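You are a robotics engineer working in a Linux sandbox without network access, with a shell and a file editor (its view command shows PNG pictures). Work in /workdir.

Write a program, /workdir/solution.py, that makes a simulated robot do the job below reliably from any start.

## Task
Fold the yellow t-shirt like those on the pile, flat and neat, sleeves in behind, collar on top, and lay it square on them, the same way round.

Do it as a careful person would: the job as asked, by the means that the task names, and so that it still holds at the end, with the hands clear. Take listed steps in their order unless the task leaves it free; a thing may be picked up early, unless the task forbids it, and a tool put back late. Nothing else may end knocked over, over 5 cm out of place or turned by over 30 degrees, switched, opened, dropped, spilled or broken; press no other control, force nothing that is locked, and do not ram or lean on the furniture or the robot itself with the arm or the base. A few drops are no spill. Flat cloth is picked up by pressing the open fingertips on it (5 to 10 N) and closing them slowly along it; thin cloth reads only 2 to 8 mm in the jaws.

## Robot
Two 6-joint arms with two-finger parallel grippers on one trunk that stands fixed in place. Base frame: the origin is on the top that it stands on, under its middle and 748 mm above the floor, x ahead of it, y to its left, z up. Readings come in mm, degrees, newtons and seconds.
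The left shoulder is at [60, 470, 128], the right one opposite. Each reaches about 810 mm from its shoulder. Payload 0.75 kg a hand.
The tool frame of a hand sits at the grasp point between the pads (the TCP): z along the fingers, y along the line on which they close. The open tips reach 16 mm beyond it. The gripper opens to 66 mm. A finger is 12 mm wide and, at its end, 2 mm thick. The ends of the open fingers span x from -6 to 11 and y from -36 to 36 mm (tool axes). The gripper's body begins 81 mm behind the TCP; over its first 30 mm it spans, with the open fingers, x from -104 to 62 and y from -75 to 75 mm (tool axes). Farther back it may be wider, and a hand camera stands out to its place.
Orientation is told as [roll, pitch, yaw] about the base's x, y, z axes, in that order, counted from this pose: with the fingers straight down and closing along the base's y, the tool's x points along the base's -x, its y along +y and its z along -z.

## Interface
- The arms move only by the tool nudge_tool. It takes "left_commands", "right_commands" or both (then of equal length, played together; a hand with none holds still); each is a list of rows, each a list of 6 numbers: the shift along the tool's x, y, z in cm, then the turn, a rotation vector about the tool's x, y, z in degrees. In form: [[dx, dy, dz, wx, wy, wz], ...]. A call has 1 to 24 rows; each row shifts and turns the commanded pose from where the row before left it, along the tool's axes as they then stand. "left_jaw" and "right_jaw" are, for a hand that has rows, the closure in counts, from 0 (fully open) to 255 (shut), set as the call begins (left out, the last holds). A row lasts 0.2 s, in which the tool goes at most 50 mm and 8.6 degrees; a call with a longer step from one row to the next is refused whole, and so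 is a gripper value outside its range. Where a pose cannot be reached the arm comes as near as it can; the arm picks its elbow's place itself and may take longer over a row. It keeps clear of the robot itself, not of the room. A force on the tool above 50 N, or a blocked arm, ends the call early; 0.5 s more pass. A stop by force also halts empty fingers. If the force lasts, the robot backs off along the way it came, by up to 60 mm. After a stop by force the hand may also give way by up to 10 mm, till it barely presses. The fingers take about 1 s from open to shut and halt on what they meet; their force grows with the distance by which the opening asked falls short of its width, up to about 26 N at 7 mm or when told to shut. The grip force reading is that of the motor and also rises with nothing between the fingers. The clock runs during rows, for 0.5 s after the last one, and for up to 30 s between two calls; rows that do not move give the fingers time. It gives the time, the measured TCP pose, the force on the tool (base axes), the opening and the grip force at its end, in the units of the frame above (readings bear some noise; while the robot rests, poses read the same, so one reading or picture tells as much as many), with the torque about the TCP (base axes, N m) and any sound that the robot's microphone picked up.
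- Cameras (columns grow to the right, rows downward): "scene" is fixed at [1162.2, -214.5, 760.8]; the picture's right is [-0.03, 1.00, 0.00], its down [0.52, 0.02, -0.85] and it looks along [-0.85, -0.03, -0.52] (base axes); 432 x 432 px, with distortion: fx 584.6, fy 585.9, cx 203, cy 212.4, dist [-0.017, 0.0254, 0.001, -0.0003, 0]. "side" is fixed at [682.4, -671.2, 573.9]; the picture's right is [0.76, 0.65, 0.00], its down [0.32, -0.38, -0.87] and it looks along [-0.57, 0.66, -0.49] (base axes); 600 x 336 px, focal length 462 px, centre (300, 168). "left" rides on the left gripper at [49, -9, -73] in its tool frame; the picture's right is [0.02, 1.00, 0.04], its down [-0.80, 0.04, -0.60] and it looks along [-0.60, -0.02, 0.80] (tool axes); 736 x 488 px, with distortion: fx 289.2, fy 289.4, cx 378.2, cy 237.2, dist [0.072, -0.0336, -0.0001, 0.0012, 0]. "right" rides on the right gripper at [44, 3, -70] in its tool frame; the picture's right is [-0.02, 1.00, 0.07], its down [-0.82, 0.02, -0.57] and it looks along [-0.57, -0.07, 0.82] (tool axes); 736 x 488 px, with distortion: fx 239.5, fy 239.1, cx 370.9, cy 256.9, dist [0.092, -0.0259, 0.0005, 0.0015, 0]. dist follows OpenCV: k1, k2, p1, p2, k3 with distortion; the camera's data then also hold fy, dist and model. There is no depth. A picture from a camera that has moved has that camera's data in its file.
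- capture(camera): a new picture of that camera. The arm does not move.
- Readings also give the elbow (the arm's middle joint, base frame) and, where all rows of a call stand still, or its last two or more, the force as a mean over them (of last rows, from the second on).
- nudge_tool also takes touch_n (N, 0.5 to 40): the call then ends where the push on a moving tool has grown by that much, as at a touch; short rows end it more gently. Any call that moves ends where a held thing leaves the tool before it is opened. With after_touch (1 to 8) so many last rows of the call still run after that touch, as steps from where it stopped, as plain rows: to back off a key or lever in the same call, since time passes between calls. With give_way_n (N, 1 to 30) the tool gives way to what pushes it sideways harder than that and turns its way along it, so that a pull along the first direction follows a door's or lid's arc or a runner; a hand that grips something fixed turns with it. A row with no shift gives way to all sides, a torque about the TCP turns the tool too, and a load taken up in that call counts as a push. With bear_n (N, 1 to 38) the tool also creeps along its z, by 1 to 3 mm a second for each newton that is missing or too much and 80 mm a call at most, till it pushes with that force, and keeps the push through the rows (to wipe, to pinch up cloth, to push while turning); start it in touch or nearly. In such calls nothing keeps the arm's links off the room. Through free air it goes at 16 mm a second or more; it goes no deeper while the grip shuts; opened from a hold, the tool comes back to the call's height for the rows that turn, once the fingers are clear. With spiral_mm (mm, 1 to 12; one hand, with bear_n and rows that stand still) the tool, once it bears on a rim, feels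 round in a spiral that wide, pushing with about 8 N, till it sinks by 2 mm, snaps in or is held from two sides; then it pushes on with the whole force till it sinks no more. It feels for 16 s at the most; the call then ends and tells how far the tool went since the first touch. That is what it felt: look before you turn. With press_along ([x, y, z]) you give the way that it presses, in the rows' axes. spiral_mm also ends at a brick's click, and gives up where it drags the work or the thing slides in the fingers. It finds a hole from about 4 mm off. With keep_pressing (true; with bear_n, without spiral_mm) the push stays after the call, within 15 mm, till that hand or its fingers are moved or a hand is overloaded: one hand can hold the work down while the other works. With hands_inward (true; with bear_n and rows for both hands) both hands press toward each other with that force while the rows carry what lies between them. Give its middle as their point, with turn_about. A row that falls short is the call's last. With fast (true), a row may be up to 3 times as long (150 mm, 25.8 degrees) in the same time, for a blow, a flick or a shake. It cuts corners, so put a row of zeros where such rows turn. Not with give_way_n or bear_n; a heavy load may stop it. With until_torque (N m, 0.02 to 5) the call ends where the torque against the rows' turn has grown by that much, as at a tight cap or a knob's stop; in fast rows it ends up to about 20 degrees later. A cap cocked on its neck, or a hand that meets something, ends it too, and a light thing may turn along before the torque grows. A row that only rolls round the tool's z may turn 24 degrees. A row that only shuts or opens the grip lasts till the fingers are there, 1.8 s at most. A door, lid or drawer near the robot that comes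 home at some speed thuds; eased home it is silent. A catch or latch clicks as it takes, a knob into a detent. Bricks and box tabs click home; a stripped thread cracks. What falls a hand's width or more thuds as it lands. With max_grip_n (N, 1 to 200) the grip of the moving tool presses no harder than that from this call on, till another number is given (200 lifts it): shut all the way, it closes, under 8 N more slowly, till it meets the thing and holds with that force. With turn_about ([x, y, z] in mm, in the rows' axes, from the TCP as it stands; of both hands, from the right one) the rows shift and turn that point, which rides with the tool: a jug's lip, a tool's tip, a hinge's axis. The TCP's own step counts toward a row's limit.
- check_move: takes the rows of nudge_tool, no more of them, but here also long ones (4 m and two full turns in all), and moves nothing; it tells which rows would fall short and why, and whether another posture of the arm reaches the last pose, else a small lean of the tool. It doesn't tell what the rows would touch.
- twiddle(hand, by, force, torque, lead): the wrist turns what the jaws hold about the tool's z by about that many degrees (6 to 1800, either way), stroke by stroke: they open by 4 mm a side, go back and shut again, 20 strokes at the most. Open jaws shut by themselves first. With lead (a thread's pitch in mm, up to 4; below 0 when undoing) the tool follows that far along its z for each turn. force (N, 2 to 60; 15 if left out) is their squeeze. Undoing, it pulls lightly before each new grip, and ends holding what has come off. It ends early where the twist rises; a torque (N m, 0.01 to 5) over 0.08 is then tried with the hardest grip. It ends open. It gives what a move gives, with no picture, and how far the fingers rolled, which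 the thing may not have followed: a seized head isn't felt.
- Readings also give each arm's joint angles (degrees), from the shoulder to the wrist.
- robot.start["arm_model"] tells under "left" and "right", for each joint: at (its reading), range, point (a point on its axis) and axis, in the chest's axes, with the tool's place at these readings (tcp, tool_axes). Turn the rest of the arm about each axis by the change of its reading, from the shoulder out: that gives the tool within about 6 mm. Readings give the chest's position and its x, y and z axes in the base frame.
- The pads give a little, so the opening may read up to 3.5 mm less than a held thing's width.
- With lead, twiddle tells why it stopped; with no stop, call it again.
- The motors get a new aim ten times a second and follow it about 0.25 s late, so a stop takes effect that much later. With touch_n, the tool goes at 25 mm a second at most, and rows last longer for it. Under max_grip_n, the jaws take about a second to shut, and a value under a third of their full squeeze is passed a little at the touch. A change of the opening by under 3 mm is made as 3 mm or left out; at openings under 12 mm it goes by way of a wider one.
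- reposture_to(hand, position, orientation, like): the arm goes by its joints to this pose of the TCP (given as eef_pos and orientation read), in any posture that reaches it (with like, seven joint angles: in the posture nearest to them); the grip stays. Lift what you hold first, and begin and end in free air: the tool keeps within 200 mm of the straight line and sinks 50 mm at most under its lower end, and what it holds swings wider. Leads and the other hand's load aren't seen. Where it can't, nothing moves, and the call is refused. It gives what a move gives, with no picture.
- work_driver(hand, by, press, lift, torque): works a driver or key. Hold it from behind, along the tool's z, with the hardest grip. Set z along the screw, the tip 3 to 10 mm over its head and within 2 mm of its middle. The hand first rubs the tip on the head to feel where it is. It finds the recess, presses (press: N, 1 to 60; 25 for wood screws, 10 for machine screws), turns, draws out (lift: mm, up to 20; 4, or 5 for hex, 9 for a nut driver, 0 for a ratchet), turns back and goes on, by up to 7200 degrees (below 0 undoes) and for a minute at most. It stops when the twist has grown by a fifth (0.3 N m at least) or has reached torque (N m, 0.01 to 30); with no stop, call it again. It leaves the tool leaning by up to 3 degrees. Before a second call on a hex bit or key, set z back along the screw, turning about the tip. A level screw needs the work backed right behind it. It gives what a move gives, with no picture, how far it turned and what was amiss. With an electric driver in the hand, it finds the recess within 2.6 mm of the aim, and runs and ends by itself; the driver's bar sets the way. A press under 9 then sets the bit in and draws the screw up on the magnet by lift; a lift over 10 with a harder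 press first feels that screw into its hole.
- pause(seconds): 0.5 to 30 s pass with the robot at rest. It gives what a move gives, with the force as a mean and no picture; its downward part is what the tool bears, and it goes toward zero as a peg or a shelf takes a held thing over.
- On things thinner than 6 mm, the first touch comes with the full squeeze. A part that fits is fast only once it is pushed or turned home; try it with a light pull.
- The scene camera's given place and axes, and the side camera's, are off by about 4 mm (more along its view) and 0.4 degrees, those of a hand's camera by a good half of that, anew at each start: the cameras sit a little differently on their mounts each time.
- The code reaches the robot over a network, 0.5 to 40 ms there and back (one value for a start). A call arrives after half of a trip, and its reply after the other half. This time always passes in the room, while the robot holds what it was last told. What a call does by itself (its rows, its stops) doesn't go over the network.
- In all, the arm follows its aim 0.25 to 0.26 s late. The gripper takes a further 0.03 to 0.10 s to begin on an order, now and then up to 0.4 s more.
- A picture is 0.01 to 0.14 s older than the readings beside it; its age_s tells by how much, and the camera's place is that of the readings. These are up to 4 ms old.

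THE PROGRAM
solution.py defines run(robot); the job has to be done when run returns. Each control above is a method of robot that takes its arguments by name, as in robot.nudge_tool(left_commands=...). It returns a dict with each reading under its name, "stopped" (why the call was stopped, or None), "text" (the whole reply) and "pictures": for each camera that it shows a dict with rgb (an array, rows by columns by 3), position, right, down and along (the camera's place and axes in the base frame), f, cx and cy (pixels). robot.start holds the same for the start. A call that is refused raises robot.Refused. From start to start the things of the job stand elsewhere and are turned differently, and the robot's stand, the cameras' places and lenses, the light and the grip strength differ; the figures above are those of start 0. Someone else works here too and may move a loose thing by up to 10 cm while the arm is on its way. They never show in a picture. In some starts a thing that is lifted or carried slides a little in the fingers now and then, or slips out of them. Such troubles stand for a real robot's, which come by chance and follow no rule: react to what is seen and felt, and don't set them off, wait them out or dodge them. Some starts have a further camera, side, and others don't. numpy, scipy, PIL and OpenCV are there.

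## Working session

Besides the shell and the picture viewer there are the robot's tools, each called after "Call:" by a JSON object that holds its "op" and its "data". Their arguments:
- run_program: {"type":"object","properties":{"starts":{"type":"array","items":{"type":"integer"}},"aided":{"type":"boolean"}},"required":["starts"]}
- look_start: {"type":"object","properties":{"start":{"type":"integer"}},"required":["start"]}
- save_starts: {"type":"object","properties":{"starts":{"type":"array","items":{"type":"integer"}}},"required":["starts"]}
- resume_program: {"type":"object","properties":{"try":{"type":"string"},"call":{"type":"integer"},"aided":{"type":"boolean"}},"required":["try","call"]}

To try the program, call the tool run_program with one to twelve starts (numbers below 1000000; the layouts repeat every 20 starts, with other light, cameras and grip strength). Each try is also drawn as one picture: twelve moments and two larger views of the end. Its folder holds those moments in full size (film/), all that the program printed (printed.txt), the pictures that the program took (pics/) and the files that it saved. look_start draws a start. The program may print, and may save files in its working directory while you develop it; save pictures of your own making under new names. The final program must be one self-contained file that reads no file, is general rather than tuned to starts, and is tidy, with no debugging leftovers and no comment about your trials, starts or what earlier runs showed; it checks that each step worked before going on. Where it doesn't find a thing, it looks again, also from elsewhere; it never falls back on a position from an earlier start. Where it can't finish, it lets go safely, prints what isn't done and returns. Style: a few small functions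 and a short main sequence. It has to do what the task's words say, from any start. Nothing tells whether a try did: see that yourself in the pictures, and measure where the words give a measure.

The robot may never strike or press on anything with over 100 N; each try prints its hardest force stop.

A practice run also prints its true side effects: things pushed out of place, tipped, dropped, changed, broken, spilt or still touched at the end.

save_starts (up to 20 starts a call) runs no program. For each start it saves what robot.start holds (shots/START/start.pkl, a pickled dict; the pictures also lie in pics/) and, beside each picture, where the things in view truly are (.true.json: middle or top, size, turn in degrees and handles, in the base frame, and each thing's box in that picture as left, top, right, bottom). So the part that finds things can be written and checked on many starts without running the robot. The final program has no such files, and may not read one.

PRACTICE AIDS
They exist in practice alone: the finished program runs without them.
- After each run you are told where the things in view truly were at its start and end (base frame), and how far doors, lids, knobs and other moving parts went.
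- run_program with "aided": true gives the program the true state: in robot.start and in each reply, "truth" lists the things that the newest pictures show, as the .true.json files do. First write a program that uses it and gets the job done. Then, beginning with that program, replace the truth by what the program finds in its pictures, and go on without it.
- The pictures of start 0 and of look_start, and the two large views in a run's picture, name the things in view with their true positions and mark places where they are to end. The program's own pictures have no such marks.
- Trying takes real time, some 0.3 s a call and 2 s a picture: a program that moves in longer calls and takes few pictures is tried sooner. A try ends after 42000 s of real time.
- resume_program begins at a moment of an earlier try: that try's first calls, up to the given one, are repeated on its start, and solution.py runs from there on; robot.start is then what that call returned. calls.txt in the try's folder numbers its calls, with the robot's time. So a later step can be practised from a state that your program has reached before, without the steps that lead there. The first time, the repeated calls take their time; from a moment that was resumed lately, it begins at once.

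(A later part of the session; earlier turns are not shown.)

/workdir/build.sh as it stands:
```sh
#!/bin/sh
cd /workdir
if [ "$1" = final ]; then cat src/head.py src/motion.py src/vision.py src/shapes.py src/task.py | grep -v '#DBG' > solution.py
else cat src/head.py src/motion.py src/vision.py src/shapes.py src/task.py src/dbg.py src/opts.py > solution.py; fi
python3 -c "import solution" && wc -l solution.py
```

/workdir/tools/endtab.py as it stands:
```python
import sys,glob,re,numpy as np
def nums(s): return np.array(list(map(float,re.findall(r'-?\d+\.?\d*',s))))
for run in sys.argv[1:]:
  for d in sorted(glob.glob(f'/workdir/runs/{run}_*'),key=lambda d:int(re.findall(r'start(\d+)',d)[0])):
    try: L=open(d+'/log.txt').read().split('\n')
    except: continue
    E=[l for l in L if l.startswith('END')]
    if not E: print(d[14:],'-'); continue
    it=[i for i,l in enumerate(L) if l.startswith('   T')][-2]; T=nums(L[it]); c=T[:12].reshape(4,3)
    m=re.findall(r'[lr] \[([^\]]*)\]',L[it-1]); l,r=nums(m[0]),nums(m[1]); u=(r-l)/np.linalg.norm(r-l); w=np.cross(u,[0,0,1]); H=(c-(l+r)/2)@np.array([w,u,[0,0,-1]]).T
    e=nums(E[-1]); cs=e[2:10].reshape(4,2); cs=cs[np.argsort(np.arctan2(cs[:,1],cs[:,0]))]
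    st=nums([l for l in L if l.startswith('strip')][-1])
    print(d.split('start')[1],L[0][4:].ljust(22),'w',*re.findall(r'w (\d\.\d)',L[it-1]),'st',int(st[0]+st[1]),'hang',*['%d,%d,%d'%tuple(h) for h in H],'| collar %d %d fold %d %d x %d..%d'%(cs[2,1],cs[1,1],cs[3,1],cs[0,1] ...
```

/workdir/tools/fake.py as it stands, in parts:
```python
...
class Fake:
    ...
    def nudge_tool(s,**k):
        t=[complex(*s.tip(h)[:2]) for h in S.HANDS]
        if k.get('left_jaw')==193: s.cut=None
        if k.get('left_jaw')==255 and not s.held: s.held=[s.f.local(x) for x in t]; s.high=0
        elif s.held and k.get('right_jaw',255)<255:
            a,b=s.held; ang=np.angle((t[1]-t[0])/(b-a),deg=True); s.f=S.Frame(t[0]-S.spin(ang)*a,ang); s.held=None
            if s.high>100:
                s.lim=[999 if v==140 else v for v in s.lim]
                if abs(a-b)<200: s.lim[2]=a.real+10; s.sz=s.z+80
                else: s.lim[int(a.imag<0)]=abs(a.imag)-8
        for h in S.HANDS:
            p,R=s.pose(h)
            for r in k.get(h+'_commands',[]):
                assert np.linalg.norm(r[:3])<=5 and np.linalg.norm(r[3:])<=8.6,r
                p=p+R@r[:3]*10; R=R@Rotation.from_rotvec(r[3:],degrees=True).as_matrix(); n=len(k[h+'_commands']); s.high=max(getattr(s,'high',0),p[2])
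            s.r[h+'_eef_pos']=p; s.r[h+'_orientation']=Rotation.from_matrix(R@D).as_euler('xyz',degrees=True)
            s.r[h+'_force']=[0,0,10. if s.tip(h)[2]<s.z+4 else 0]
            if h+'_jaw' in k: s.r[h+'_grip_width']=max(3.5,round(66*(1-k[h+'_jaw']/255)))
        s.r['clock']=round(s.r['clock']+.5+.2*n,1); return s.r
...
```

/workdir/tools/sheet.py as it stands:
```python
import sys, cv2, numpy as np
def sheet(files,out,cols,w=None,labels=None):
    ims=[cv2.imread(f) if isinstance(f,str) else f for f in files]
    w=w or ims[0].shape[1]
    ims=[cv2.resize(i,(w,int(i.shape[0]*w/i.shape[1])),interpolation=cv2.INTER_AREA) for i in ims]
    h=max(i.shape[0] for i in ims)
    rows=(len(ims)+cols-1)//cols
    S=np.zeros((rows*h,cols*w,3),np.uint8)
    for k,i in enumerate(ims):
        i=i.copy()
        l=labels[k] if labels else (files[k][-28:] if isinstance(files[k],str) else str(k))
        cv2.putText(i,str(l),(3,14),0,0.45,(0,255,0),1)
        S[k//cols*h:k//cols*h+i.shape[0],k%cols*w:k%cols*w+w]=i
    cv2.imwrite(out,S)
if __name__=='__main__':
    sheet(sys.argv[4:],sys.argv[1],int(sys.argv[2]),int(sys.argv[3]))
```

```bash
cd /workdir && sed -i -E "s#(sub|block)\('src/([a-z]+)\.py'#\1('\2'#" /tmp/e1.py && python3 /tmp/e1.py && sed -i 's/s.lim=\[999 if v==140 else v for v in s.lim\]/pass/; s/else: s.lim\[int(a.imag<0)\]=abs(a.imag)-8/else: s.lim[int(a.imag<0)]=max(82,abs(a.imag)-8)/; s/if k.get(.left_jaw.)==255 and not s.held/if k.get("right_jaw")==255 and not s.held/' tools/fake.py && ./build.sh && tail -8 tools/fake.py && nproc && (for n in 1 5 18 15; do python3 tools/fake.py $n & done; wait; for n in 15 18; do grep -vE '^(\[|   T|calib)' /tmp/fake$n/log.txt | cut -c1-170; done)
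```

```text
971 solution.py
                p=p+R@r[:3]*10; R=R@Rotation.from_rotvec(r[3:],degrees=True).as_matrix(); n=len(k[h+'_commands']); s.high=max(getattr(s,'high',0),p[2])
            s.r[h+'_eef_pos']=p; s.r[h+'_orientation']=Rotation.from_matrix(R@D).as_euler('xyz',degrees=True)
            s.r[h+'_force']=[0,0,10. if s.tip(h)[2]<s.z+4 else 0]
            if h+'_jaw' in k: s.r[h+'_grip_width']=max(3.5,round(66*(1-k[h+'_jaw']/255)))
        s.r['clock']=round(s.r['clock']+.5+.2*n,1); return s.r
if __name__=='__main__':
    for n in sys.argv[1:]:
        os.system(f'rm -rf /tmp/fake{n}; mkdir /tmp/fake{n}'); os.chdir(f'/tmp/fake{n}'); t=time.time(); f=Fake(int(n)); S.run(f); print(n,'clock',f.r['clock'],'cpu',round(time.time()-t))
2
1 clock 237.6 cpu 31
5 clock 250.1 cpu 32
15 clock 254.5 cpu 33
18 clock 280.7 cpu 35
VAR 
coarse [(184,-270) 38.4] 0.85 [(367,396) -138.9] 0.84
pile [(369,396) -138.9] (140,197) 0.83 52.4 85.0 205.5
shirt [(186,-271) 38.3] 0 0.97 [85.]
shirt [(186,-271) 38.3] 0 1.00 [87.]
missing 0 0
rumpled [100 100 100 100]
place (339,-114) -97.5 99.6
cost 68.9
left leans [[-7 -30 -7] [-15 -30 -22] [-15 -30 -37] [-15 -30 -37] [-15 -15 -30] [-15 7 -15] [-22 -7 7] [-22 -22 0] [-22 -22 0] [-22 -22 0] [-22 -15 7]] strain 0.00
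right leans [[0 -7 0] [0 -7 0] [0 -15 -15] [0 -7 -15] [0 -7 -15] [0 -7 -15] [0 -7 0] [0 -7 7] [0 -7 15] [0 -7 37] [0 -7 37]] strain 0.00
travel [213 10 264 53 18 272 284 18 292 268 26 300]
close look 0.00 {left:[(148,-179) 58.3 -30.0] right:[(399,19) 218.3 -7.5]}
shirt [(359,82) -97.8] 2 0.94 [54. 81.]
shirt [(359,83) -97.6] 2 1.00 [57. 85.]
rumpled [100 100 100 100]
cost 3.5
left leans [[0 0 0] [0 0 0] [0 0 0] [0 0 22] [0 -7 30]] strain 0.00
right leans [[0 0 0] [0 0 0] [0 0 0] [0 0 -22] [0 0 -37]] strain 0.00
close look 0.00 {left:[(266,67) -97.6 0.00] right:[(223,-251) 82.4 0.00]}
shirt [(365,81) -97.8] 3 1.00 [25. 46. 81.]
pile [(369,396) -139.0] (140,197) 0.86 53.4 84.8 206.5
strip -0.50 -1.50 0.50
landing 37.5 -15.0 (23,0) 127.5
left leans [[0 45 0] [0 52 0] [0 52 0] [0 52 0] [0 52 0] [0 52 7] [0 52 15] [7 52 30]] strain 0.00
right leans [[0 45 -7] [0 52 -30] [0 45 -37] [0 52 -15] [0 52 -15] [0 52 -15] [0 52 -15] [0 52 -15]] strain 0.00
close look 0.00 {left:[(289,-107) -7.8 37.5] right:[(383,-120) -187.8 37.5]}
travel [23 33 33 31 41 41 71 81 81 79 89 89]
print (26,1) 10.0 (260,-1)
draw 22.2 [0. 0. 0. 0.] -0.71
print (26,1) 10.0 (260,-1)
VAR 
coarse [(184,-244) 40.0] 0.71 [(386,419) -138.1] 0.81
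pile [(388,419) -138.1] (162,217) 0.83 46.1 86.3 204.5
shirt [(185,-244) 39.3] 0 0.97 [71.]
shirt [(185,-245) 39.2] 0 1.00 [73.]
missing 798 48
flap (264,109) 68.6 118.8
right [0. 0. 0.]
left [0. 0. 0. 0. 0. 0. 0. 0. 0. 0. 0. 0. 0. 0. 0.]
travel [44 54 54 52 62 62 52 62 62 60 70 70]
close look 0.00 {right:[(390,-211) 105 30.0] left:[(361,-121) 285 37.5]}
shirt [(185,-245) 39.4] 0 0.96 [85.]
shirt [(185,-245) 39.4] 0 1.00 [87.]
missing 0 0
rumpled [100 100 100 100]
place (267,-150) -105.0 76.9
cost 97.5
left leans [[-15 -15 -15] [-30 -15 -30] [-30 -15 -45] [-30 -15 -30] [-30 -7 -22] [-30 7 0] [-30 0 0] [-30 -15 -7] [-30 -15 -7] [-30 -15 -7] [-30 7 -7]] strain 0.00
right leans [[0 -15 0] [0 -15 -7] [0 -22 -15] [0 -15 -15] [0 -15 -15] [0 -7 -15] [0 -15 7] [0 -15 7] [0 -15 15] [0 -15 37] [0 -15 37]] strain 0.00
travel [242 10 277 8 18 285 190 18 244 213 26 252]
close look 0.00 {left:[(145,-153) 69.4 -15.0] right:[(393,50) 219.4 -15.0]}
shirt [(313,43) -105.2] 2 0.96 [56. 83.]
shirt [(313,43) -105.2] 2 1.00 [59. 87.]
rumpled [100 100 100 100]
cost 3.5
left leans [[0 0 0] [0 0 0] [0 0 7] [0 0 22] [0 0 37]] strain 0.00
right leans [[0 0 0] [0 0 0] [0 0 0] [0 0 -22] [0 0 -37]] strain 0.00
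close look 0.00 {left:[(217,40) -105.2 0.00] right:[(133,-270) 74.8 0.00]}
shirt [(319,41) -105.3] 3 1.00 [28. 50. 82.]
pile [(388,419) -138.2] (162,217) 0.87 53.1 85.2 205.5
strip 0.50 -0.50 0.50
landing 37.5 -30.0 (26,0) 142.5
left leans [[0 45 0] [0 45 -7] [0 52 -15] [0 52 0] [0 52 7] [0 52 7] [0 52 22] [7 45 37]] strain 0.00
right leans [[0 45 0] [0 52 0] [0 52 -15] [0 52 -15] [0 52 -15] [0 52 -15] [0 52 -15] [0 52 -30]] strain 0.00
close look 0.00 {left:[(216,-135) -15.3 37.5] right:[(313,-161) -195.3 37.5]}
print (28,-0) 21.0 (261,-1)
draw 24.2 [0. 0. 0. 0.] -0.71
print (28,-0) 21.0 (261,-1)
```

Call:
{"op": "run_program", "data": {"starts": [120,121,122,123,125,128,132,133,135,136,138,139], "aided": true}}

```text
start 120: the program ran to its end; ended at 286 s after 128 calls; force stops 0; side effects: none; picture: runs/014_start120/film.png
truly, at the start (base frame, mm): yellow t-shirt middle [254.0, -188.0, -5.0], its own corners (two of the hem, then the upper outer ends) [[56.0, -33.0, -7.0], [45.0, -334.0, -6.0], [375.0, -382.0, -7.0], [368.0, 31.0, -6.0]], the middle of its top edge [427.0, -204.0, -4.0], 99% lying open; folded yellow t-shirt middle [339.0, 184.0, 42.0], turned 88.0 degrees; folded yellow t-shirt middle [338.0, 179.0, 22.0], turned 89.0 degrees; folded yellow t-shirt middle [343.0, 185.0, 1.0], turned 86.0 degrees
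truly, at the end (base frame, mm): yellow t-shirt middle [351.0, 192.0, 71.0], its own corners (two of the hem, then the upper outer ends) [[274.0, 160.0, 64.0], [285.0, 218.0, 77.0], [308.0, 227.0, 76.0], [302.0, 196.0, 77.0]], the middle of its top edge [260.0, 210.0, 54.0], 25% lying open; folded yellow t-shirt middle [339.0, 184.0, 42.0], turned 88.0 degrees; folded yellow t-shirt middle [338.0, 179.0, 22.0], turned 89.0 degrees; folded yellow t-shirt middle [343.0, 185.0, 1.0], turned 86.0 degrees

start 121: the program ran to its end; ended at 299 s after 133 calls; force stops 0; side effects: none; picture: runs/014_start121/film.png
truly, at the start (base frame, mm): yellow t-shirt middle [352.0, -143.0, -6.0], its own corners (two of the hem, then the upper outer ends) [[99.0, -159.0, -7.0], [292.0, -390.0, -6.0], [578.0, -255.0, -5.0], [282.0, 98.0, -5.0]], the middle of its top edge [491.0, -27.0, -7.0], 100% lying open; folded yellow t-shirt middle [168.0, 196.0, 42.0], turned 132.0 degrees; folded yellow t-shirt middle [171.0, 190.0, 22.0], turned 133.0 degrees; folded yellow t-shirt middle [170.0, 200.0, 1.0], turned 131.0 degrees
truly, at the end (base frame, mm): yellow t-shirt middle [175.0, 209.0, 68.0], its own corners (two of the hem, then the upper outer ends) [[171.0, 118.0, 63.0], [76.0, 220.0, 56.0], [118.0, 185.0, 68.0], [134.0, 196.0, 64.0]], the middle of its top edge [97.0, 135.0, 54.0], 32% lying open; folded yellow t-shirt middle [168.0, 196.0, 42.0], turned 132.0 degrees; folded yellow t-shirt middle [171.0, 190.0, 22.0], turned 133.0 degrees; folded yellow t-shirt middle [170.0, 200.0, 1.0], turned 131.0 degrees

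start 122: the program ran to its end; ended at 400 s after 179 calls; force stops 0; side effects: none; picture: runs/014_start122/film.png
truly, at the start (base frame, mm): yellow t-shirt middle [296.0, -193.0, -6.0], its own corners (two of the hem, then the upper outer ends) [[84.0, -54.0, -8.0], [106.0, -355.0, -7.0], [421.0, -405.0, -8.0], [403.0, 23.0, -8.0]], the middle of its top edge [429.0, -216.0, -8.0], 96% lying open; folded yellow t-shirt middle [211.0, 198.0, 41.0], turned 96.0 degrees; folded yellow t-shirt middle [211.0, 192.0, 20.0], turned 97.0 degrees; folded yellow t-shirt middle [215.0, 200.0, 0.0], turned 94.0 degrees
truly, at the end (base frame, mm): yellow t-shirt middle [218.0, 194.0, 64.0], its own corners (two of the hem, then the upper outer ends) [[183.0, 81.0, 29.0], [109.0, 227.0, 59.0], [189.0, 162.0, 59.0], [171.0, 79.0, 31.0]], the middle of its top edge [124.0, 239.0, 79.0], 29% lying open; folded yellow t-shirt middle [211.0, 198.0, 41.0], turned 96.0 degrees; folded yellow t-shirt middle [211.0, 192.0, 20.0], turned 97.0 degrees; folded yellow t-shirt middle [215.0, 200.0, 0.0], turned 94.0 degrees

start 123: the program ran to its end; ended at 344 s after 155 calls; force stops 0; side effects: none; picture: runs/014_start123/film.png
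truly, at the start (base frame, mm): yellow t-shirt middle [398.0, -200.0, -2.0], its own corners (two of the hem, then the upper outer ends) [[205.0, -37.0, -3.0], [185.0, -337.0, -3.0], [486.0, -435.0, -2.0], [508.0, 21.0, 7.0]], the middle of its top edge [575.0, -209.0, -3.0], 100% lying open; folded yellow t-shirt middle [408.0, 197.0, 46.0], turned 96.0 degrees; folded yellow t-shirt middle [408.0, 188.0, 26.0], turned 97.0 degrees; folded yellow t-shirt middle [412.0, 195.0, 5.0], turned 95.0 degrees; price stand middle [94.0, 330.0, 51.0], turned 21.0 degrees
truly, at the end (base frame, mm): yellow t-shirt middle [421.0, 205.0, 71.0], its own corners (two of the hem, then the upper outer ends) [[351.0, 139.0, 61.0], [358.0, 249.0, 61.0], [370.0, 220.0, 62.0], [383.0, 217.0, 61.0]], the middle of its top edge [316.0, 200.0, 58.0], 27% lying open; folded yellow t-shirt middle [408.0, 197.0, 46.0], turned 96.0 degrees; folded yellow t-shirt middle [408.0, 188.0, 26.0], turned 97.0 degrees; price stand middle [94.0, 330.0, 51.0], turned 21.0 degrees; folded yellow t-shirt middle [412.0, 195.0, 5.0], turned 95.0 degrees

start 125: the program ran to its end; ended at 289 s after 130 calls; force stops 0; side effects: none; picture: runs/014_start125/film.png
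truly, at the start (base frame, mm): yellow t-shirt middle [420.0, -193.0, -3.0], its own corners (two of the hem, then the upper outer ends) [[228.0, -34.0, -4.0], [209.0, -333.0, -4.0], [435.0, -291.0, 16.0], [540.0, 23.0, -4.0]], the middle of its top edge [599.0, -213.0, -4.0], 98% lying open; folded yellow t-shirt middle [498.0, 201.0, 45.0], turned 91.0 degrees; folded yellow t-shirt middle [497.0, 193.0, 24.0], turned 92.0 degrees; folded yellow t-shirt middle [502.0, 200.0, 4.0], turned 89.0 degrees; price stand middle [112.0, 328.0, 50.0], turned 26.0 degrees
truly, at the end (base frame, mm): yellow t-shirt middle [543.0, 207.0, 67.0], its own corners (two of the hem, then the upper outer ends) [[496.0, 128.0, 66.0], [492.0, 241.0, 61.0], [524.0, 214.0, 68.0], [500.0, 189.0, 56.0]], the middle of its top edge [427.0, 206.0, 56.0], 30% lying open; price stand middle [112.0, 328.0, 50.0], turned 26.0 degrees; folded yellow t-shirt middle [498.0, 201.0, 45.0], turned 91.0 degrees; folded yellow t-shirt middle [497.0, 193.0, 24.0], turned 92.0 degrees; folded yellow t-shirt middle [502.0, 200.0, 4.0], turned 89.0 degrees

start 128: the program ran to its end; ended at 354 s after 159 calls; force stops 0; side effects: none; picture: runs/014_start128/film.png
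truly, at the start (base frame, mm): yellow t-shirt middle [348.0, -135.0, -5.0], its own corners (two of the hem, then the upper outer ends) [[98.0, -148.0, -6.0], [291.0, -372.0, -6.0], [576.0, -232.0, -6.0], [280.0, -76.0, 6.0]], the middle of its top edge [480.0, -8.0, -6.0], 94% lying open; folded yellow t-shirt middle [154.0, 187.0, 43.0], turned 118.0 degrees; folded yellow t-shirt middle [156.0, 183.0, 22.0], turned 119.0 degrees; folded yellow t-shirt middle [159.0, 192.0, 2.0], turned 117.0 degrees
truly, at the end (base frame, mm): yellow t-shirt middle [163.0, 198.0, 71.0], its own corners (two of the hem, then the upper outer ends) [[149.0, 94.0, 68.0], [97.0, 185.0, 70.0], [134.0, 172.0, 61.0], [141.0, 122.0, 65.0]], the middle of its top edge [60.0, 194.0, 54.0], 29% lying open; folded yellow t-shirt middle [154.0, 187.0, 43.0], turned 118.0 degrees; folded yellow t-shirt middle [156.0, 183.0, 22.0], turned 119.0 degrees; folded yellow t-shirt middle [159.0, 192.0, 2.0], turned 117.0 degrees

start 132: the program ran to its end; ended at 288 s after 130 calls; force stops 0; side effects: none; picture: runs/014_start132/film.png
truly, at the start (base frame, mm): yellow t-shirt middle [408.0, -163.0, -6.0], its own corners (two of the hem, then the upper outer ends) [[188.0, -36.0, -8.0], [222.0, -335.0, -7.0], [525.0, -357.0, -3.0], [484.0, 76.0, -7.0]], the middle of its top edge [587.0, -145.0, -8.0], 100% lying open; folded yellow t-shirt middle [376.0, 230.0, 41.0], turned 102.0 degrees; folded yellow t-shirt middle [376.0, 222.0, 21.0], turned 103.0 degrees; folded yellow t-shirt middle [380.0, 229.0, 1.0], turned 101.0 degrees
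truly, at the end (base frame, mm): yellow t-shirt middle [402.0, 243.0, 70.0], its own corners (two of the hem, then the upper outer ends) [[326.0, 194.0, 64.0], [326.0, 290.0, 60.0], [373.0, 279.0, 61.0], [363.0, 252.0, 68.0]], the middle of its top edge [301.0, 221.0, 53.0], 27% lying open; folded yellow t-shirt middle [376.0, 230.0, 41.0], turned 102.0 degrees; folded yellow t-shirt middle [376.0, 222.0, 21.0], turned 103.0 degrees; folded yellow t-shirt middle [380.0, 229.0, 1.0], turned 101.0 degrees

start 133: the program ran to its end; ended at 281 s after 124 calls; force stops 0; side effects: none; picture: runs/014_start133/film.png
truly, at the start (base frame, mm): yellow t-shirt middle [338.0, -126.0, -6.0], its own corners (two of the hem, then the upper outer ends) [[83.0, -143.0, -6.0], [271.0, -233.0, 1.0], [558.0, -250.0, -7.0], [272.0, 111.0, -6.0]], the middle of its top edge [477.0, -20.0, -7.0], 96% lying open; folded yellow t-shirt middle [100.0, 198.0, 42.0], turned 108.0 degrees; folded yellow t-shirt middle [103.0, 195.0, 21.0], turned 109.0 degrees; folded yellow t-shirt middle [106.0, 203.0, 1.0], turned 107.0 degrees
truly, at the end (base frame, mm): yellow t-shirt middle [111.0, 213.0, 72.0], its own corners (two of the hem, then the upper outer ends) [[44.0, 160.0, 73.0], [62.0, 216.0, 72.0], [52.0, 217.0, 76.0], [68.0, 185.0, 63.0]], the middle of its top edge [15.0, 199.0, 54.0], 27% lying open; folded yellow t-shirt middle [100.0, 198.0, 42.0], turned 108.0 degrees; folded yellow t-shirt middle [103.0, 195.0, 21.0], turned 109.0 degrees; folded yellow t-shirt middle [106.0, 203.0, 1.0], turned 107.0 degrees

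start 135: the program ran to its end; ended at 344 s after 153 calls; force stops 0; side effects: none; picture: runs/014_start135/film.png
truly, at the start (base frame, mm): yellow t-shirt middle [334.0, -138.0, -6.0], its own corners (two of the hem, then the upper outer ends) [[92.0, -151.0, -8.0], [278.0, -386.0, -7.0], [356.0, -171.0, 6.0], [285.0, 101.0, -7.0]], the middle of its top edge [487.0, -35.0, -8.0], 92% lying open; folded yellow t-shirt middle [140.0, 198.0, 41.0], turned 131.0 degrees; folded yellow t-shirt middle [145.0, 192.0, 21.0], turned 133.0 degrees; folded yellow t-shirt middle [143.0, 201.0, 1.0], turned 130.0 degrees
truly, at the end (base frame, mm): yellow t-shirt middle [147.0, 209.0, 65.0], its own corners (two of the hem, then the upper outer ends) [[147.0, 79.0, 43.0], [69.0, 202.0, 58.0], [83.0, 190.0, 64.0], [120.0, 165.0, 63.0]], the middle of its top edge [64.0, 145.0, 53.0], 30% lying open; folded yellow t-shirt middle [140.0, 198.0, 41.0], turned 131.0 degrees; folded yellow t-shirt middle [145.0, 192.0, 21.0], turned 133.0 degrees; folded yellow t-shirt middle [143.0, 201.0, 1.0], turned 130.0 degrees

start 136: the program ran to its end; ended at 264 s after 124 calls; force stops 0; side effects: none; picture: runs/014_start136/film.png
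truly, at the start (base frame, mm): yellow t-shirt middle [295.0, -188.0, -3.0], its own corners (two of the hem, then the upper outer ends) [[77.0, -56.0, -3.0], [104.0, -356.0, -2.0], [416.0, -409.0, -2.0], [375.0, 50.0, -2.0]], the middle of its top edge [474.0, -172.0, -3.0], 100% lying open; folded yellow t-shirt middle [182.0, 197.0, 46.0], turned 120.0 degrees; folded yellow t-shirt middle [185.0, 192.0, 25.0], turned 121.0 degrees; folded yellow t-shirt middle [187.0, 198.0, 5.0], turned 119.0 degrees
truly, at the end (base frame, mm): yellow t-shirt middle [192.0, 208.0, 69.0], its own corners (two of the hem, then the upper outer ends) [[166.0, 81.0, 63.0], [102.0, 235.0, 67.0], [141.0, 189.0, 65.0], [150.0, 169.0, 62.0]], the middle of its top edge [98.0, 160.0, 58.0], 32% lying open; folded yellow t-shirt middle [182.0, 197.0, 46.0], turned 120.0 degrees; folded yellow t-shirt middle [185.0, 192.0, 25.0], turned 121.0 degrees; folded yellow t-shirt middle [187.0, 198.0, 5.0], turned 119.0 degrees

start 138: the program ran to its end; ended at 308 s after 141 calls; force stops 0; side effects: none; picture: runs/014_start138/film.png
truly, at the start (base frame, mm): yellow t-shirt middle [342.0, -121.0, -7.0], its own corners (two of the hem, then the upper outer ends) [[90.0, -127.0, -8.0], [281.0, -360.0, -8.0], [567.0, -223.0, -8.0], [298.0, -45.0, 7.0]], the middle of its top edge [474.0, 2.0, -8.0], 96% lying open; folded yellow t-shirt middle [162.0, 217.0, 41.0], turned 132.0 degrees; folded yellow t-shirt middle [166.0, 212.0, 21.0], turned 133.0 degrees; folded yellow t-shirt middle [165.0, 221.0, 0.0], turned 131.0 degrees
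truly, at the end (base frame, mm): yellow t-shirt middle [164.0, 227.0, 65.0], its own corners (two of the hem, then the upper outer ends) [[196.0, 103.0, 45.0], [80.0, 216.0, 58.0], [125.0, 191.0, 64.0], [162.0, 174.0, 57.0]], the middle of its top edge [77.0, 169.0, 53.0], 29% lying open; folded yellow t-shirt middle [162.0, 217.0, 41.0], turned 132.0 degrees; folded yellow t-shirt middle [166.0, 212.0, 21.0], turned 133.0 degrees; folded yellow t-shirt middle [165.0, 221.0, 0.0], turned 131.0 degrees

start 139: the program ran to its end; ended at 279 s after 130 calls; force stops 0; side effects: none; picture: runs/014_start139/film.png
truly, at the start (base frame, mm): yellow t-shirt middle [439.0, -103.0, 2.0], its own corners (two of the hem, then the upper outer ends) [[241.0, 56.0, 1.0], [232.0, -245.0, 1.0], [520.0, -334.0, 3.0], [552.0, 122.0, 2.0]], the middle of its top edge [617.0, -113.0, 1.0], 100% lying open; folded yellow t-shirt middle [427.0, 272.0, 50.0], turned 81.0 degrees; folded yellow t-shirt middle [425.0, 267.0, 30.0], turned 82.0 degrees; folded yellow t-shirt middle [432.0, 273.0, 9.0], turned 80.0 degrees; price stand middle [197.0, 441.0, 55.0], turned 92.0 degrees
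truly, at the end (base frame, mm): yellow t-shirt middle [460.0, 266.0, 76.0], its own corners (two of the hem, then the upper outer ends) [[391.0, 242.0, 67.0], [410.0, 310.0, 70.0], [438.0, 352.0, 68.0], [422.0, 288.0, 65.0]], the middle of its top edge [353.0, 286.0, 62.0], 28% lying open; price stand middle [197.0, 441.0, 55.0], turned 92.0 degrees; folded yellow t-shirt middle [430.0, 269.0, 50.0], turned 81.0 degrees; folded yellow t-shirt middle [425.0, 265.0, 30.0], turned 81.0 degrees; folded yellow t-shirt middle [432.0, 270.0, 9.0], turned 79.0 degrees
```

```bash
cd /workdir && python3 tools/rep.py 014 plans; python3 tools/rep.py 014 end; sed -i 's/e=nums(E\[-1\])/e=nums(E[0])/' tools/endtab.py; python3 tools/endtab.py 014; for d in runs/014_*; do echo ${d#*start} $(grep -E '^(rumpled|print|draw)' $d/log.txt); done
```

```text
120 peel90                 w 6.2 6.5 st 0 hang 3,30,147 4,-23,147 7,-30,126 16,-5,118 | collar 63 -93 fold 77 -70 x -83..88 slv 38,-41 40,-9 top 45 mean [20.]
121 peel90 curl5           w 4.7 7.2 st 10 hang -6,57,140 0,-72,139 3,-17,128 -12,-19,106 | collar 92 -85 fold 94 -88 x -81..94 slv 45,-25 25,-23 top 45 mean [16.]
122 hl-30                  w 6.5 3.4 st 7 hang 30,99,156 82,-54,152 21,19,115 47,105,153 | collar 119 -89 fold 76 -77 x -89..82 slv 26,34 52,114 top 35 mean [13.]
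123 again1 hl-30 curl5     w 5.9 6.2 st -8 hang 13,48,140 -12,-52,139 -13,-23,126 -24,-21,130 | collar 80 -79 fold 70 -78 x -84..94 slv 36,-27 23,-23 top 46 mean [15.]
125                        w 7.4 7.0 st 5 hang 1,55,147 -9,-14,145 -33,0,115 -28,8,125 | collar 88 -72 fold 81 -86 x -97..103 slv -1,-10 21,10 top 50 mean [17.]
128 tp8                    w 6.6 4.9 st 5 hang 5,77,142 3,-22,145 2,-2,117 1,47,141 | collar 101 -96 fold 96 -93 x -67..80 slv 25,4 42,51 top 48 mean [18.]
132 tp8 curl5              w 6.7 7.0 st -5 hang 22,36,145 -6,-31,142 -24,-45,102 -35,-18,122 | collar 83 -72 fold 71 -76 x -95..92 slv -4,-48 11,-24 top 53 mean [19.]
133 hl30 peel90            w 7.2 6.5 st -2 hang 64,11,128 9,-25,126 17,-20,121 16,9,122 | collar 75 -102 fold 79 -79 x -91..81 slv 40,-33 34,2 top 44 mean [20.]
135 rough1 peel-100        w 6.7 4.2 st 5 hang 13,89,160 2,-37,145 14,-27,135 5,17,123 | collar 100 -84 fold 87 -85 x -86..92 slv 48,-31 37,12 top 38 mean [14.]
136 hl30 curl5             w 6.8 6.2 st 6 hang 17,93,160 21,-63,143 4,-6,133 11,12,131 | collar 102 -93 fold 76 -88 x -93..91 slv 40,-14 42,8 top 40 mean [13.]
138 tp8 peel90             w 6.9 6.0 st -3 hang -12,99,168 17,-43,139 23,1,124 -18,24,126 | collar 72 -95 fold 77 -83 x -83..95 slv 45,-5 29,32 top 40 mean [14.]
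139                        w 7.7 7.0 st -3 hang 7,28,146 10,-39,142 -19,-76,122 -12,-16,121 | collar 93 -56 fold 84 -71 x -82..105 slv 30,-78 32,-13 top 51 mean [16.]
120 rumpled [86 94 97 98] rumpled [93 98 100 100] print (17,-13) 33.0 (265,1) draw 13.3 [0. 0. 0. 0.] -0.87 print (4,-12) 32.0 (265,1)
121 rumpled [100 100 100 100] rumpled [63 74 83 89] rumpled [44 64 76 83] print (5,3) 35.0 (266,1)
122 rumpled [42 56 62 64] rumpled [48 51 59 67] rumpled [44 50 60 64] print (-3,-32) 28.0 (266,0)
123 rumpled [80 99 99 99] rumpled [93 98 99 99] rumpled [92 98 99 100] print (18,-7) 29.0 (264,0) draw 13.6 [0. 0. 0. 0.] -0.97 print (6,-7) 28.0 (264,0)
125 rumpled [94 100 100 100] rumpled [94 98 99 99] print (28,-7) 36.0 (264,1) draw 24.5 [0.2 0. 0. 4.6] -1.00 print (-9,-14) 33.0 (264,1)
128 rumpled [35 45 74 88] rumpled [70 92 96 97] print (8,-25) 40.0 (266,-1)
132 rumpled [94 98 99 99] rumpled [89 96 99 99] print (18,-4) 34.0 (265,1) draw 13.5 [0. 0. 0. 0.] -0.87 print (-4,-7) 34.0 (265,1)
133 rumpled [88 90 91 92] rumpled [89 96 100 100] print (5,-14) 36.0 (267,-1)
135 rumpled [95 100 100 100] rumpled [57 65 85 93] rumpled [50 68 94 96] print (10,-21) 31.0 (267,9)
136 rumpled [98 100 100 100] rumpled [92 98 98 100] print (11,-15) 33.0 (265,1)
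138 rumpled [72 84 96 97] rumpled [88 93 94 96] print (14,-11) 30.0 (266,0)
139 rumpled [79 98 98 98] rumpled [86 99 100 100] print (29,4) 31.0 (265,2) draw 24.8 [0. 0. 0. 0.] -0.97 print (-10,3) 26.0 (265,2)
```

View /workdir/view/a.png

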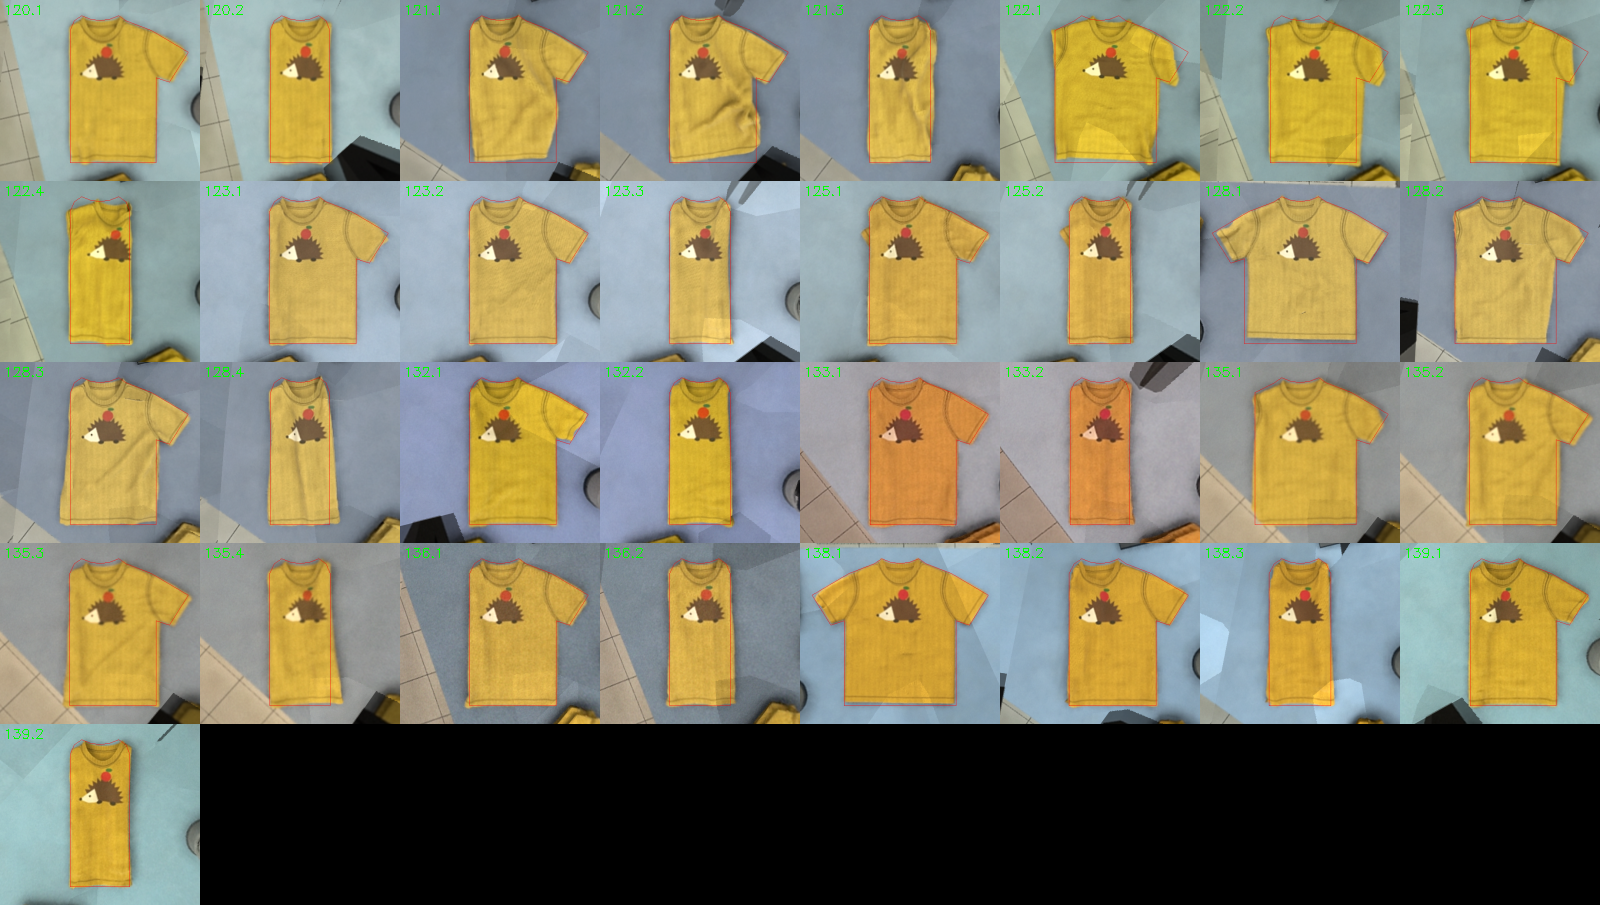

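View /workdir/view/b.png

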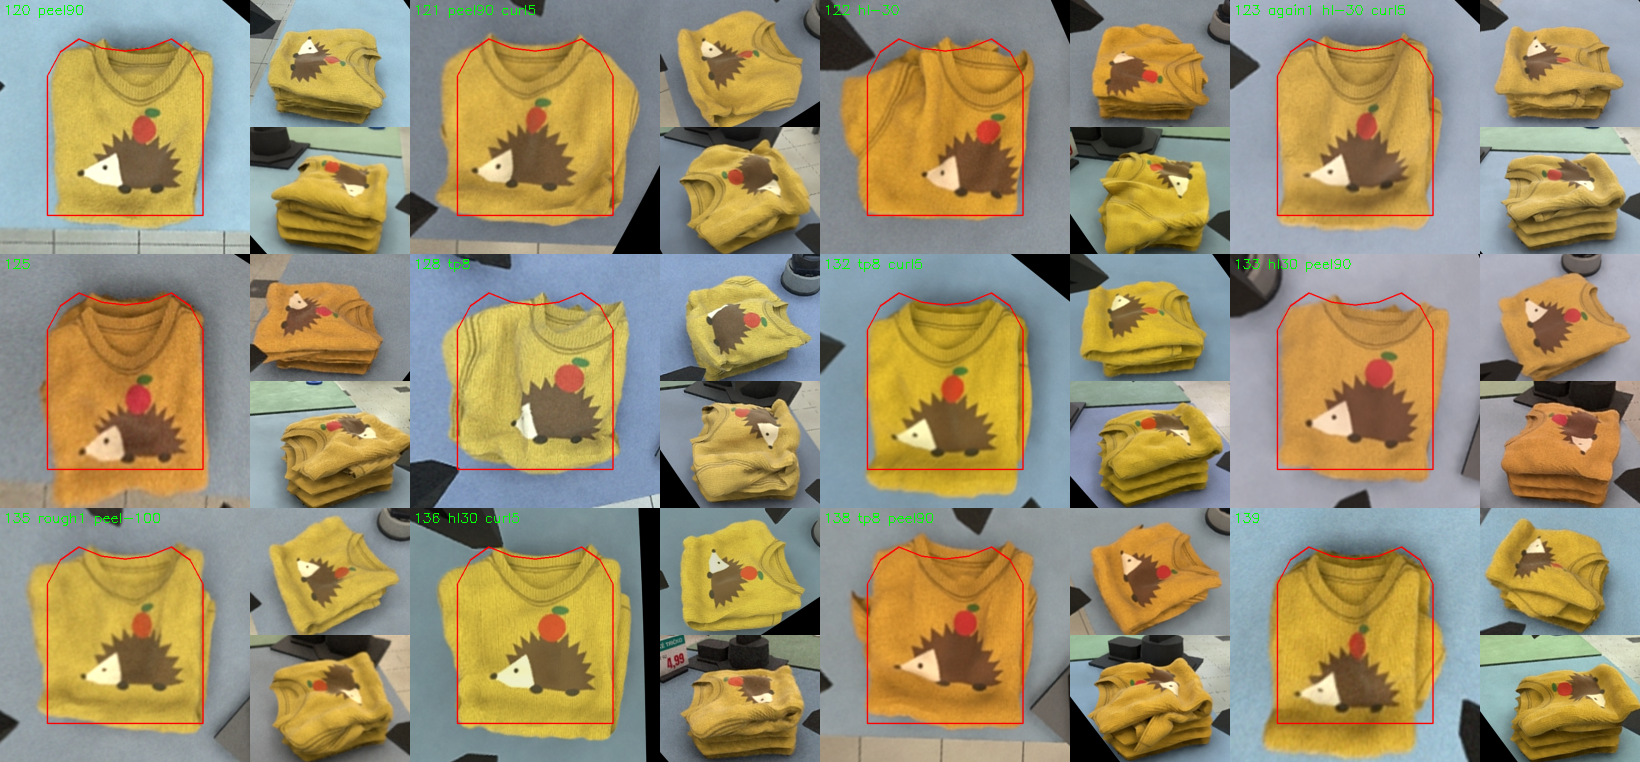

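```bash
cd /workdir && cat > tools/edges.py <<'E'
import sys,glob,re,cv2,numpy as np
from scipy import ndimage
def meas(f):
    im=cv2.GaussianBlur(cv2.imread(f).astype(float),(0,0),1)+6; y=np.log(im[...,1]/im[...,0]); r=np.log(im[...,2]/im[...,1])
    lv=np.median(y[280:400,230:310]); t=np.median(r[280:400,230:310]); m=y-1.5*np.maximum(r-t,0)>.45*lv
    l,n=ndimage.label(m); m=l==l[330,270]; F=ndimage.binary_fill_holes(m); P=F&~m; P[230:]=0; P[:90]=0
    c=np.argwhere(P).mean(0) if P.any() else [np.nan]*2
    e=[[270-np.flatnonzero(F[440-a])[k] if F[440-a].any() else 0 for a in (15,60,200,265,340)] for k in (0,-1)]
    return 270-c[1],e
for run in sys.argv[1:]:
  for d in sorted(glob.glob(f'/workdir/runs/{run}_*'),key=lambda d:int(re.findall(r'start(\d+)',d)[0])):
    try: lines=[l for l in open(d+'/log.txt') if re.match('shirt|pile|close|SETB',l)]
    except: continue
    k=0; out={}
    for l,nx in zip(lines,lines[1:]+['']):
        if l[:4] in('shir','pile'): k+=1
        if l.startswith('shirt') and not nx.startswith('shirt'): out.setdefault(int(l.split(']')[1].split()[0]),f'{d}/plan{k:02d}_shirt.png')
    print(d.split('start')[1],'hw',lines[0].split()[-2],*['| p%.0f L%s R%s'%(p,*[','.join(map(str,np.abs(x))) for x in e]) for p,e in map(meas,[out[s] for s in sorted(out)[-2:]])])
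E
python3 tools/edges.py 013 014; grep -E '^place' runs/014*/log.txt | cut -c15-; ls runs/014_start121/film
```

```text
100 hw 81.1 | p-10 L80,80,80,80,80 R149,149,150,215,166 | p-9 L80,80,80,80,81 R79,79,79,79,79
101 hw 83.1 | p-6 L68,82,81,82,82 R38,149,130,212,158 | p1 L78,83,82,82,82 R81,82,81,80,82
102 hw 80.0 | p-31 L77,79,79,79,79 R149,149,149,215,164 | pnan L73,77,79,79,77 R77,78,78,12,61
103 hw 81.2 | p-8 L80,80,80,80,80 R149,149,149,215,166 | p-4 L80,80,80,80,80 R79,79,79,79,79
105 hw 80.3 | p-6 L78,79,79,78,80 R146,146,149,215,165 | p-4 L79,79,79,79,85 R78,78,78,78,82
108 hw 80.4 | p-8 L63,65,67,73,79 R1,141,139,214,164 | p0 L54,64,79,79,79 R53,78,69,70,78
110 hw 80.0 | p-8 L78,77,78,79,80 R146,144,149,223,165 | p-1 L80,79,79,80,80 R75,78,79,79,78
111 hw 81.9 | p-5 L80,80,80,80,80 R149,149,150,215,165 | p-9 L80,80,80,80,80 R80,79,79,79,80
113 hw 81.2 | p-13 L75,80,80,80,80 R104,118,150,215,166 | p-5 L68,75,80,81,80 R59,66,80,79,80
115 hw 83.1 | p-8 L81,83,82,82,82 R149,149,149,215,164 | p-4 L83,83,82,88,92 R82,82,82,82,86
118 hw 82.6 | p-4 L148,146,143,146,101 R146,147,149,215,164
119 hw 81.2 | p-6 L80,79,78,78,80 R146,148,148,214,164 | p-5 L80,79,80,79,80 R79,79,76,77,79
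120 hw 80.9 | p-8 L77,79,79,79,79 R148,149,149,215,166 | p-8 L79,79,79,79,79 R78,79,78,78,78
121 hw 81.8 | p-9 L68,75,80,80,80 R123,137,144,214,161 | p4 L80,80,80,80,80 R79,79,80,79,79
122 hw 80.2 | p-29 L79,79,80,80,80 R150,150,150,223,166 | p-30 L80,80,80,79,80 R79,79,78,79,78
123 hw 81.9 | p-7 L80,80,80,80,80 R149,149,149,214,165 | p-5 L80,80,80,79,79 R79,79,75,75,79
125 hw 81.6 | p-10 L80,80,80,80,80 R149,149,149,215,164 | p-9 L80,80,80,80,80 R79,79,79,79,79
128 hw 80.0 | p-13 L78,78,78,78,78 R149,149,149,215,165 | p-18 L78,78,78,78,78 R77,77,77,77,75
132 hw 81.3 | p-3 L80,80,80,79,80 R149,149,149,214,165 | p-2 L81,81,80,79,79 R80,80,79,75,73
133 hw 80.7 | p-7 L79,79,79,79,79 R149,149,149,215,165 | p-9 L79,79,79,79,79 R78,78,77,78,78
135 hw 81.3 | p-12 L80,80,80,80,80 R149,149,149,215,165 | p-10 L80,80,80,80,81 R80,80,79,79,79
136 hw 81.4 | p-7 L80,80,80,80,80 R149,149,149,215,165 | p-10 L80,80,80,80,80 R79,79,79,79,79
138 hw 83.1 | p-4 L82,83,82,81,79 R149,149,149,215,165 | p-6 L82,83,82,80,78 R82,82,81,78,80
139 hw 80.9 | p-6 L80,80,79,79,79 R149,149,149,215,165 | p-7 L79,79,79,79,79 R78,78,76,78,78
120/log.txt:place (267,-132) -105.0 67.4
121/log.txt:place (303,-150) -105.0 120.5
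121/log.txt:place (303,-150) -105.0 120.5
122/log.txt:place (303,-150) -105.0 99.7
122/log.txt:place (303,-150) -105.0 99.7
122/log.txt:place (303,-150) -105.0 99.7
123/log.txt:place (285,-114) -97.5 44.4
123/log.txt:place (285,-114) -97.5 44.4
125/log.txt:place (339,-114) -97.5 75.0
128/log.txt:place (321,-150) -105.0 117.4
128/log.txt:place (321,-150) -105.0 117.4
132/log.txt:place (267,-96) -90.0 4.4
133/log.txt:place (321,-96) -90.0 32.0
135/log.txt:place (357,-114) -97.5 87.6
135/log.txt:place (357,-114) -97.5 87.6
135/log.txt:place (357,-114) -97.5 87.6
136/log.txt:place (303,-150) -105.0 120.7
138/log.txt:place (267,-150) -105.0 76.4
139/log.txt:place (285,-78) -90.0 4.9
00_0s.png
01_25s.png
02_48s.png
03_73s.png
04_95s.png
05_120s.png
06_143s.png
07_172s.png
08_196s.png
09_235s.png
10_267s.png
11_299s.png
```

```bash
cd /workdir && D=runs/014_start121; python3 tools/sheet.py view/a.png 4 410 $D/film/05_120s.png $D/film/07_172s.png $(ls $D/pics/*_scene.png | sed -n 2,3p) $(ls runs/014_start122/pics/*_scene.png | sed -n 2p) $(ls runs/014_start122/film/* | sed -n '4,7p' | sed -n '1p;3,4p')
```

```text
(no output)
```

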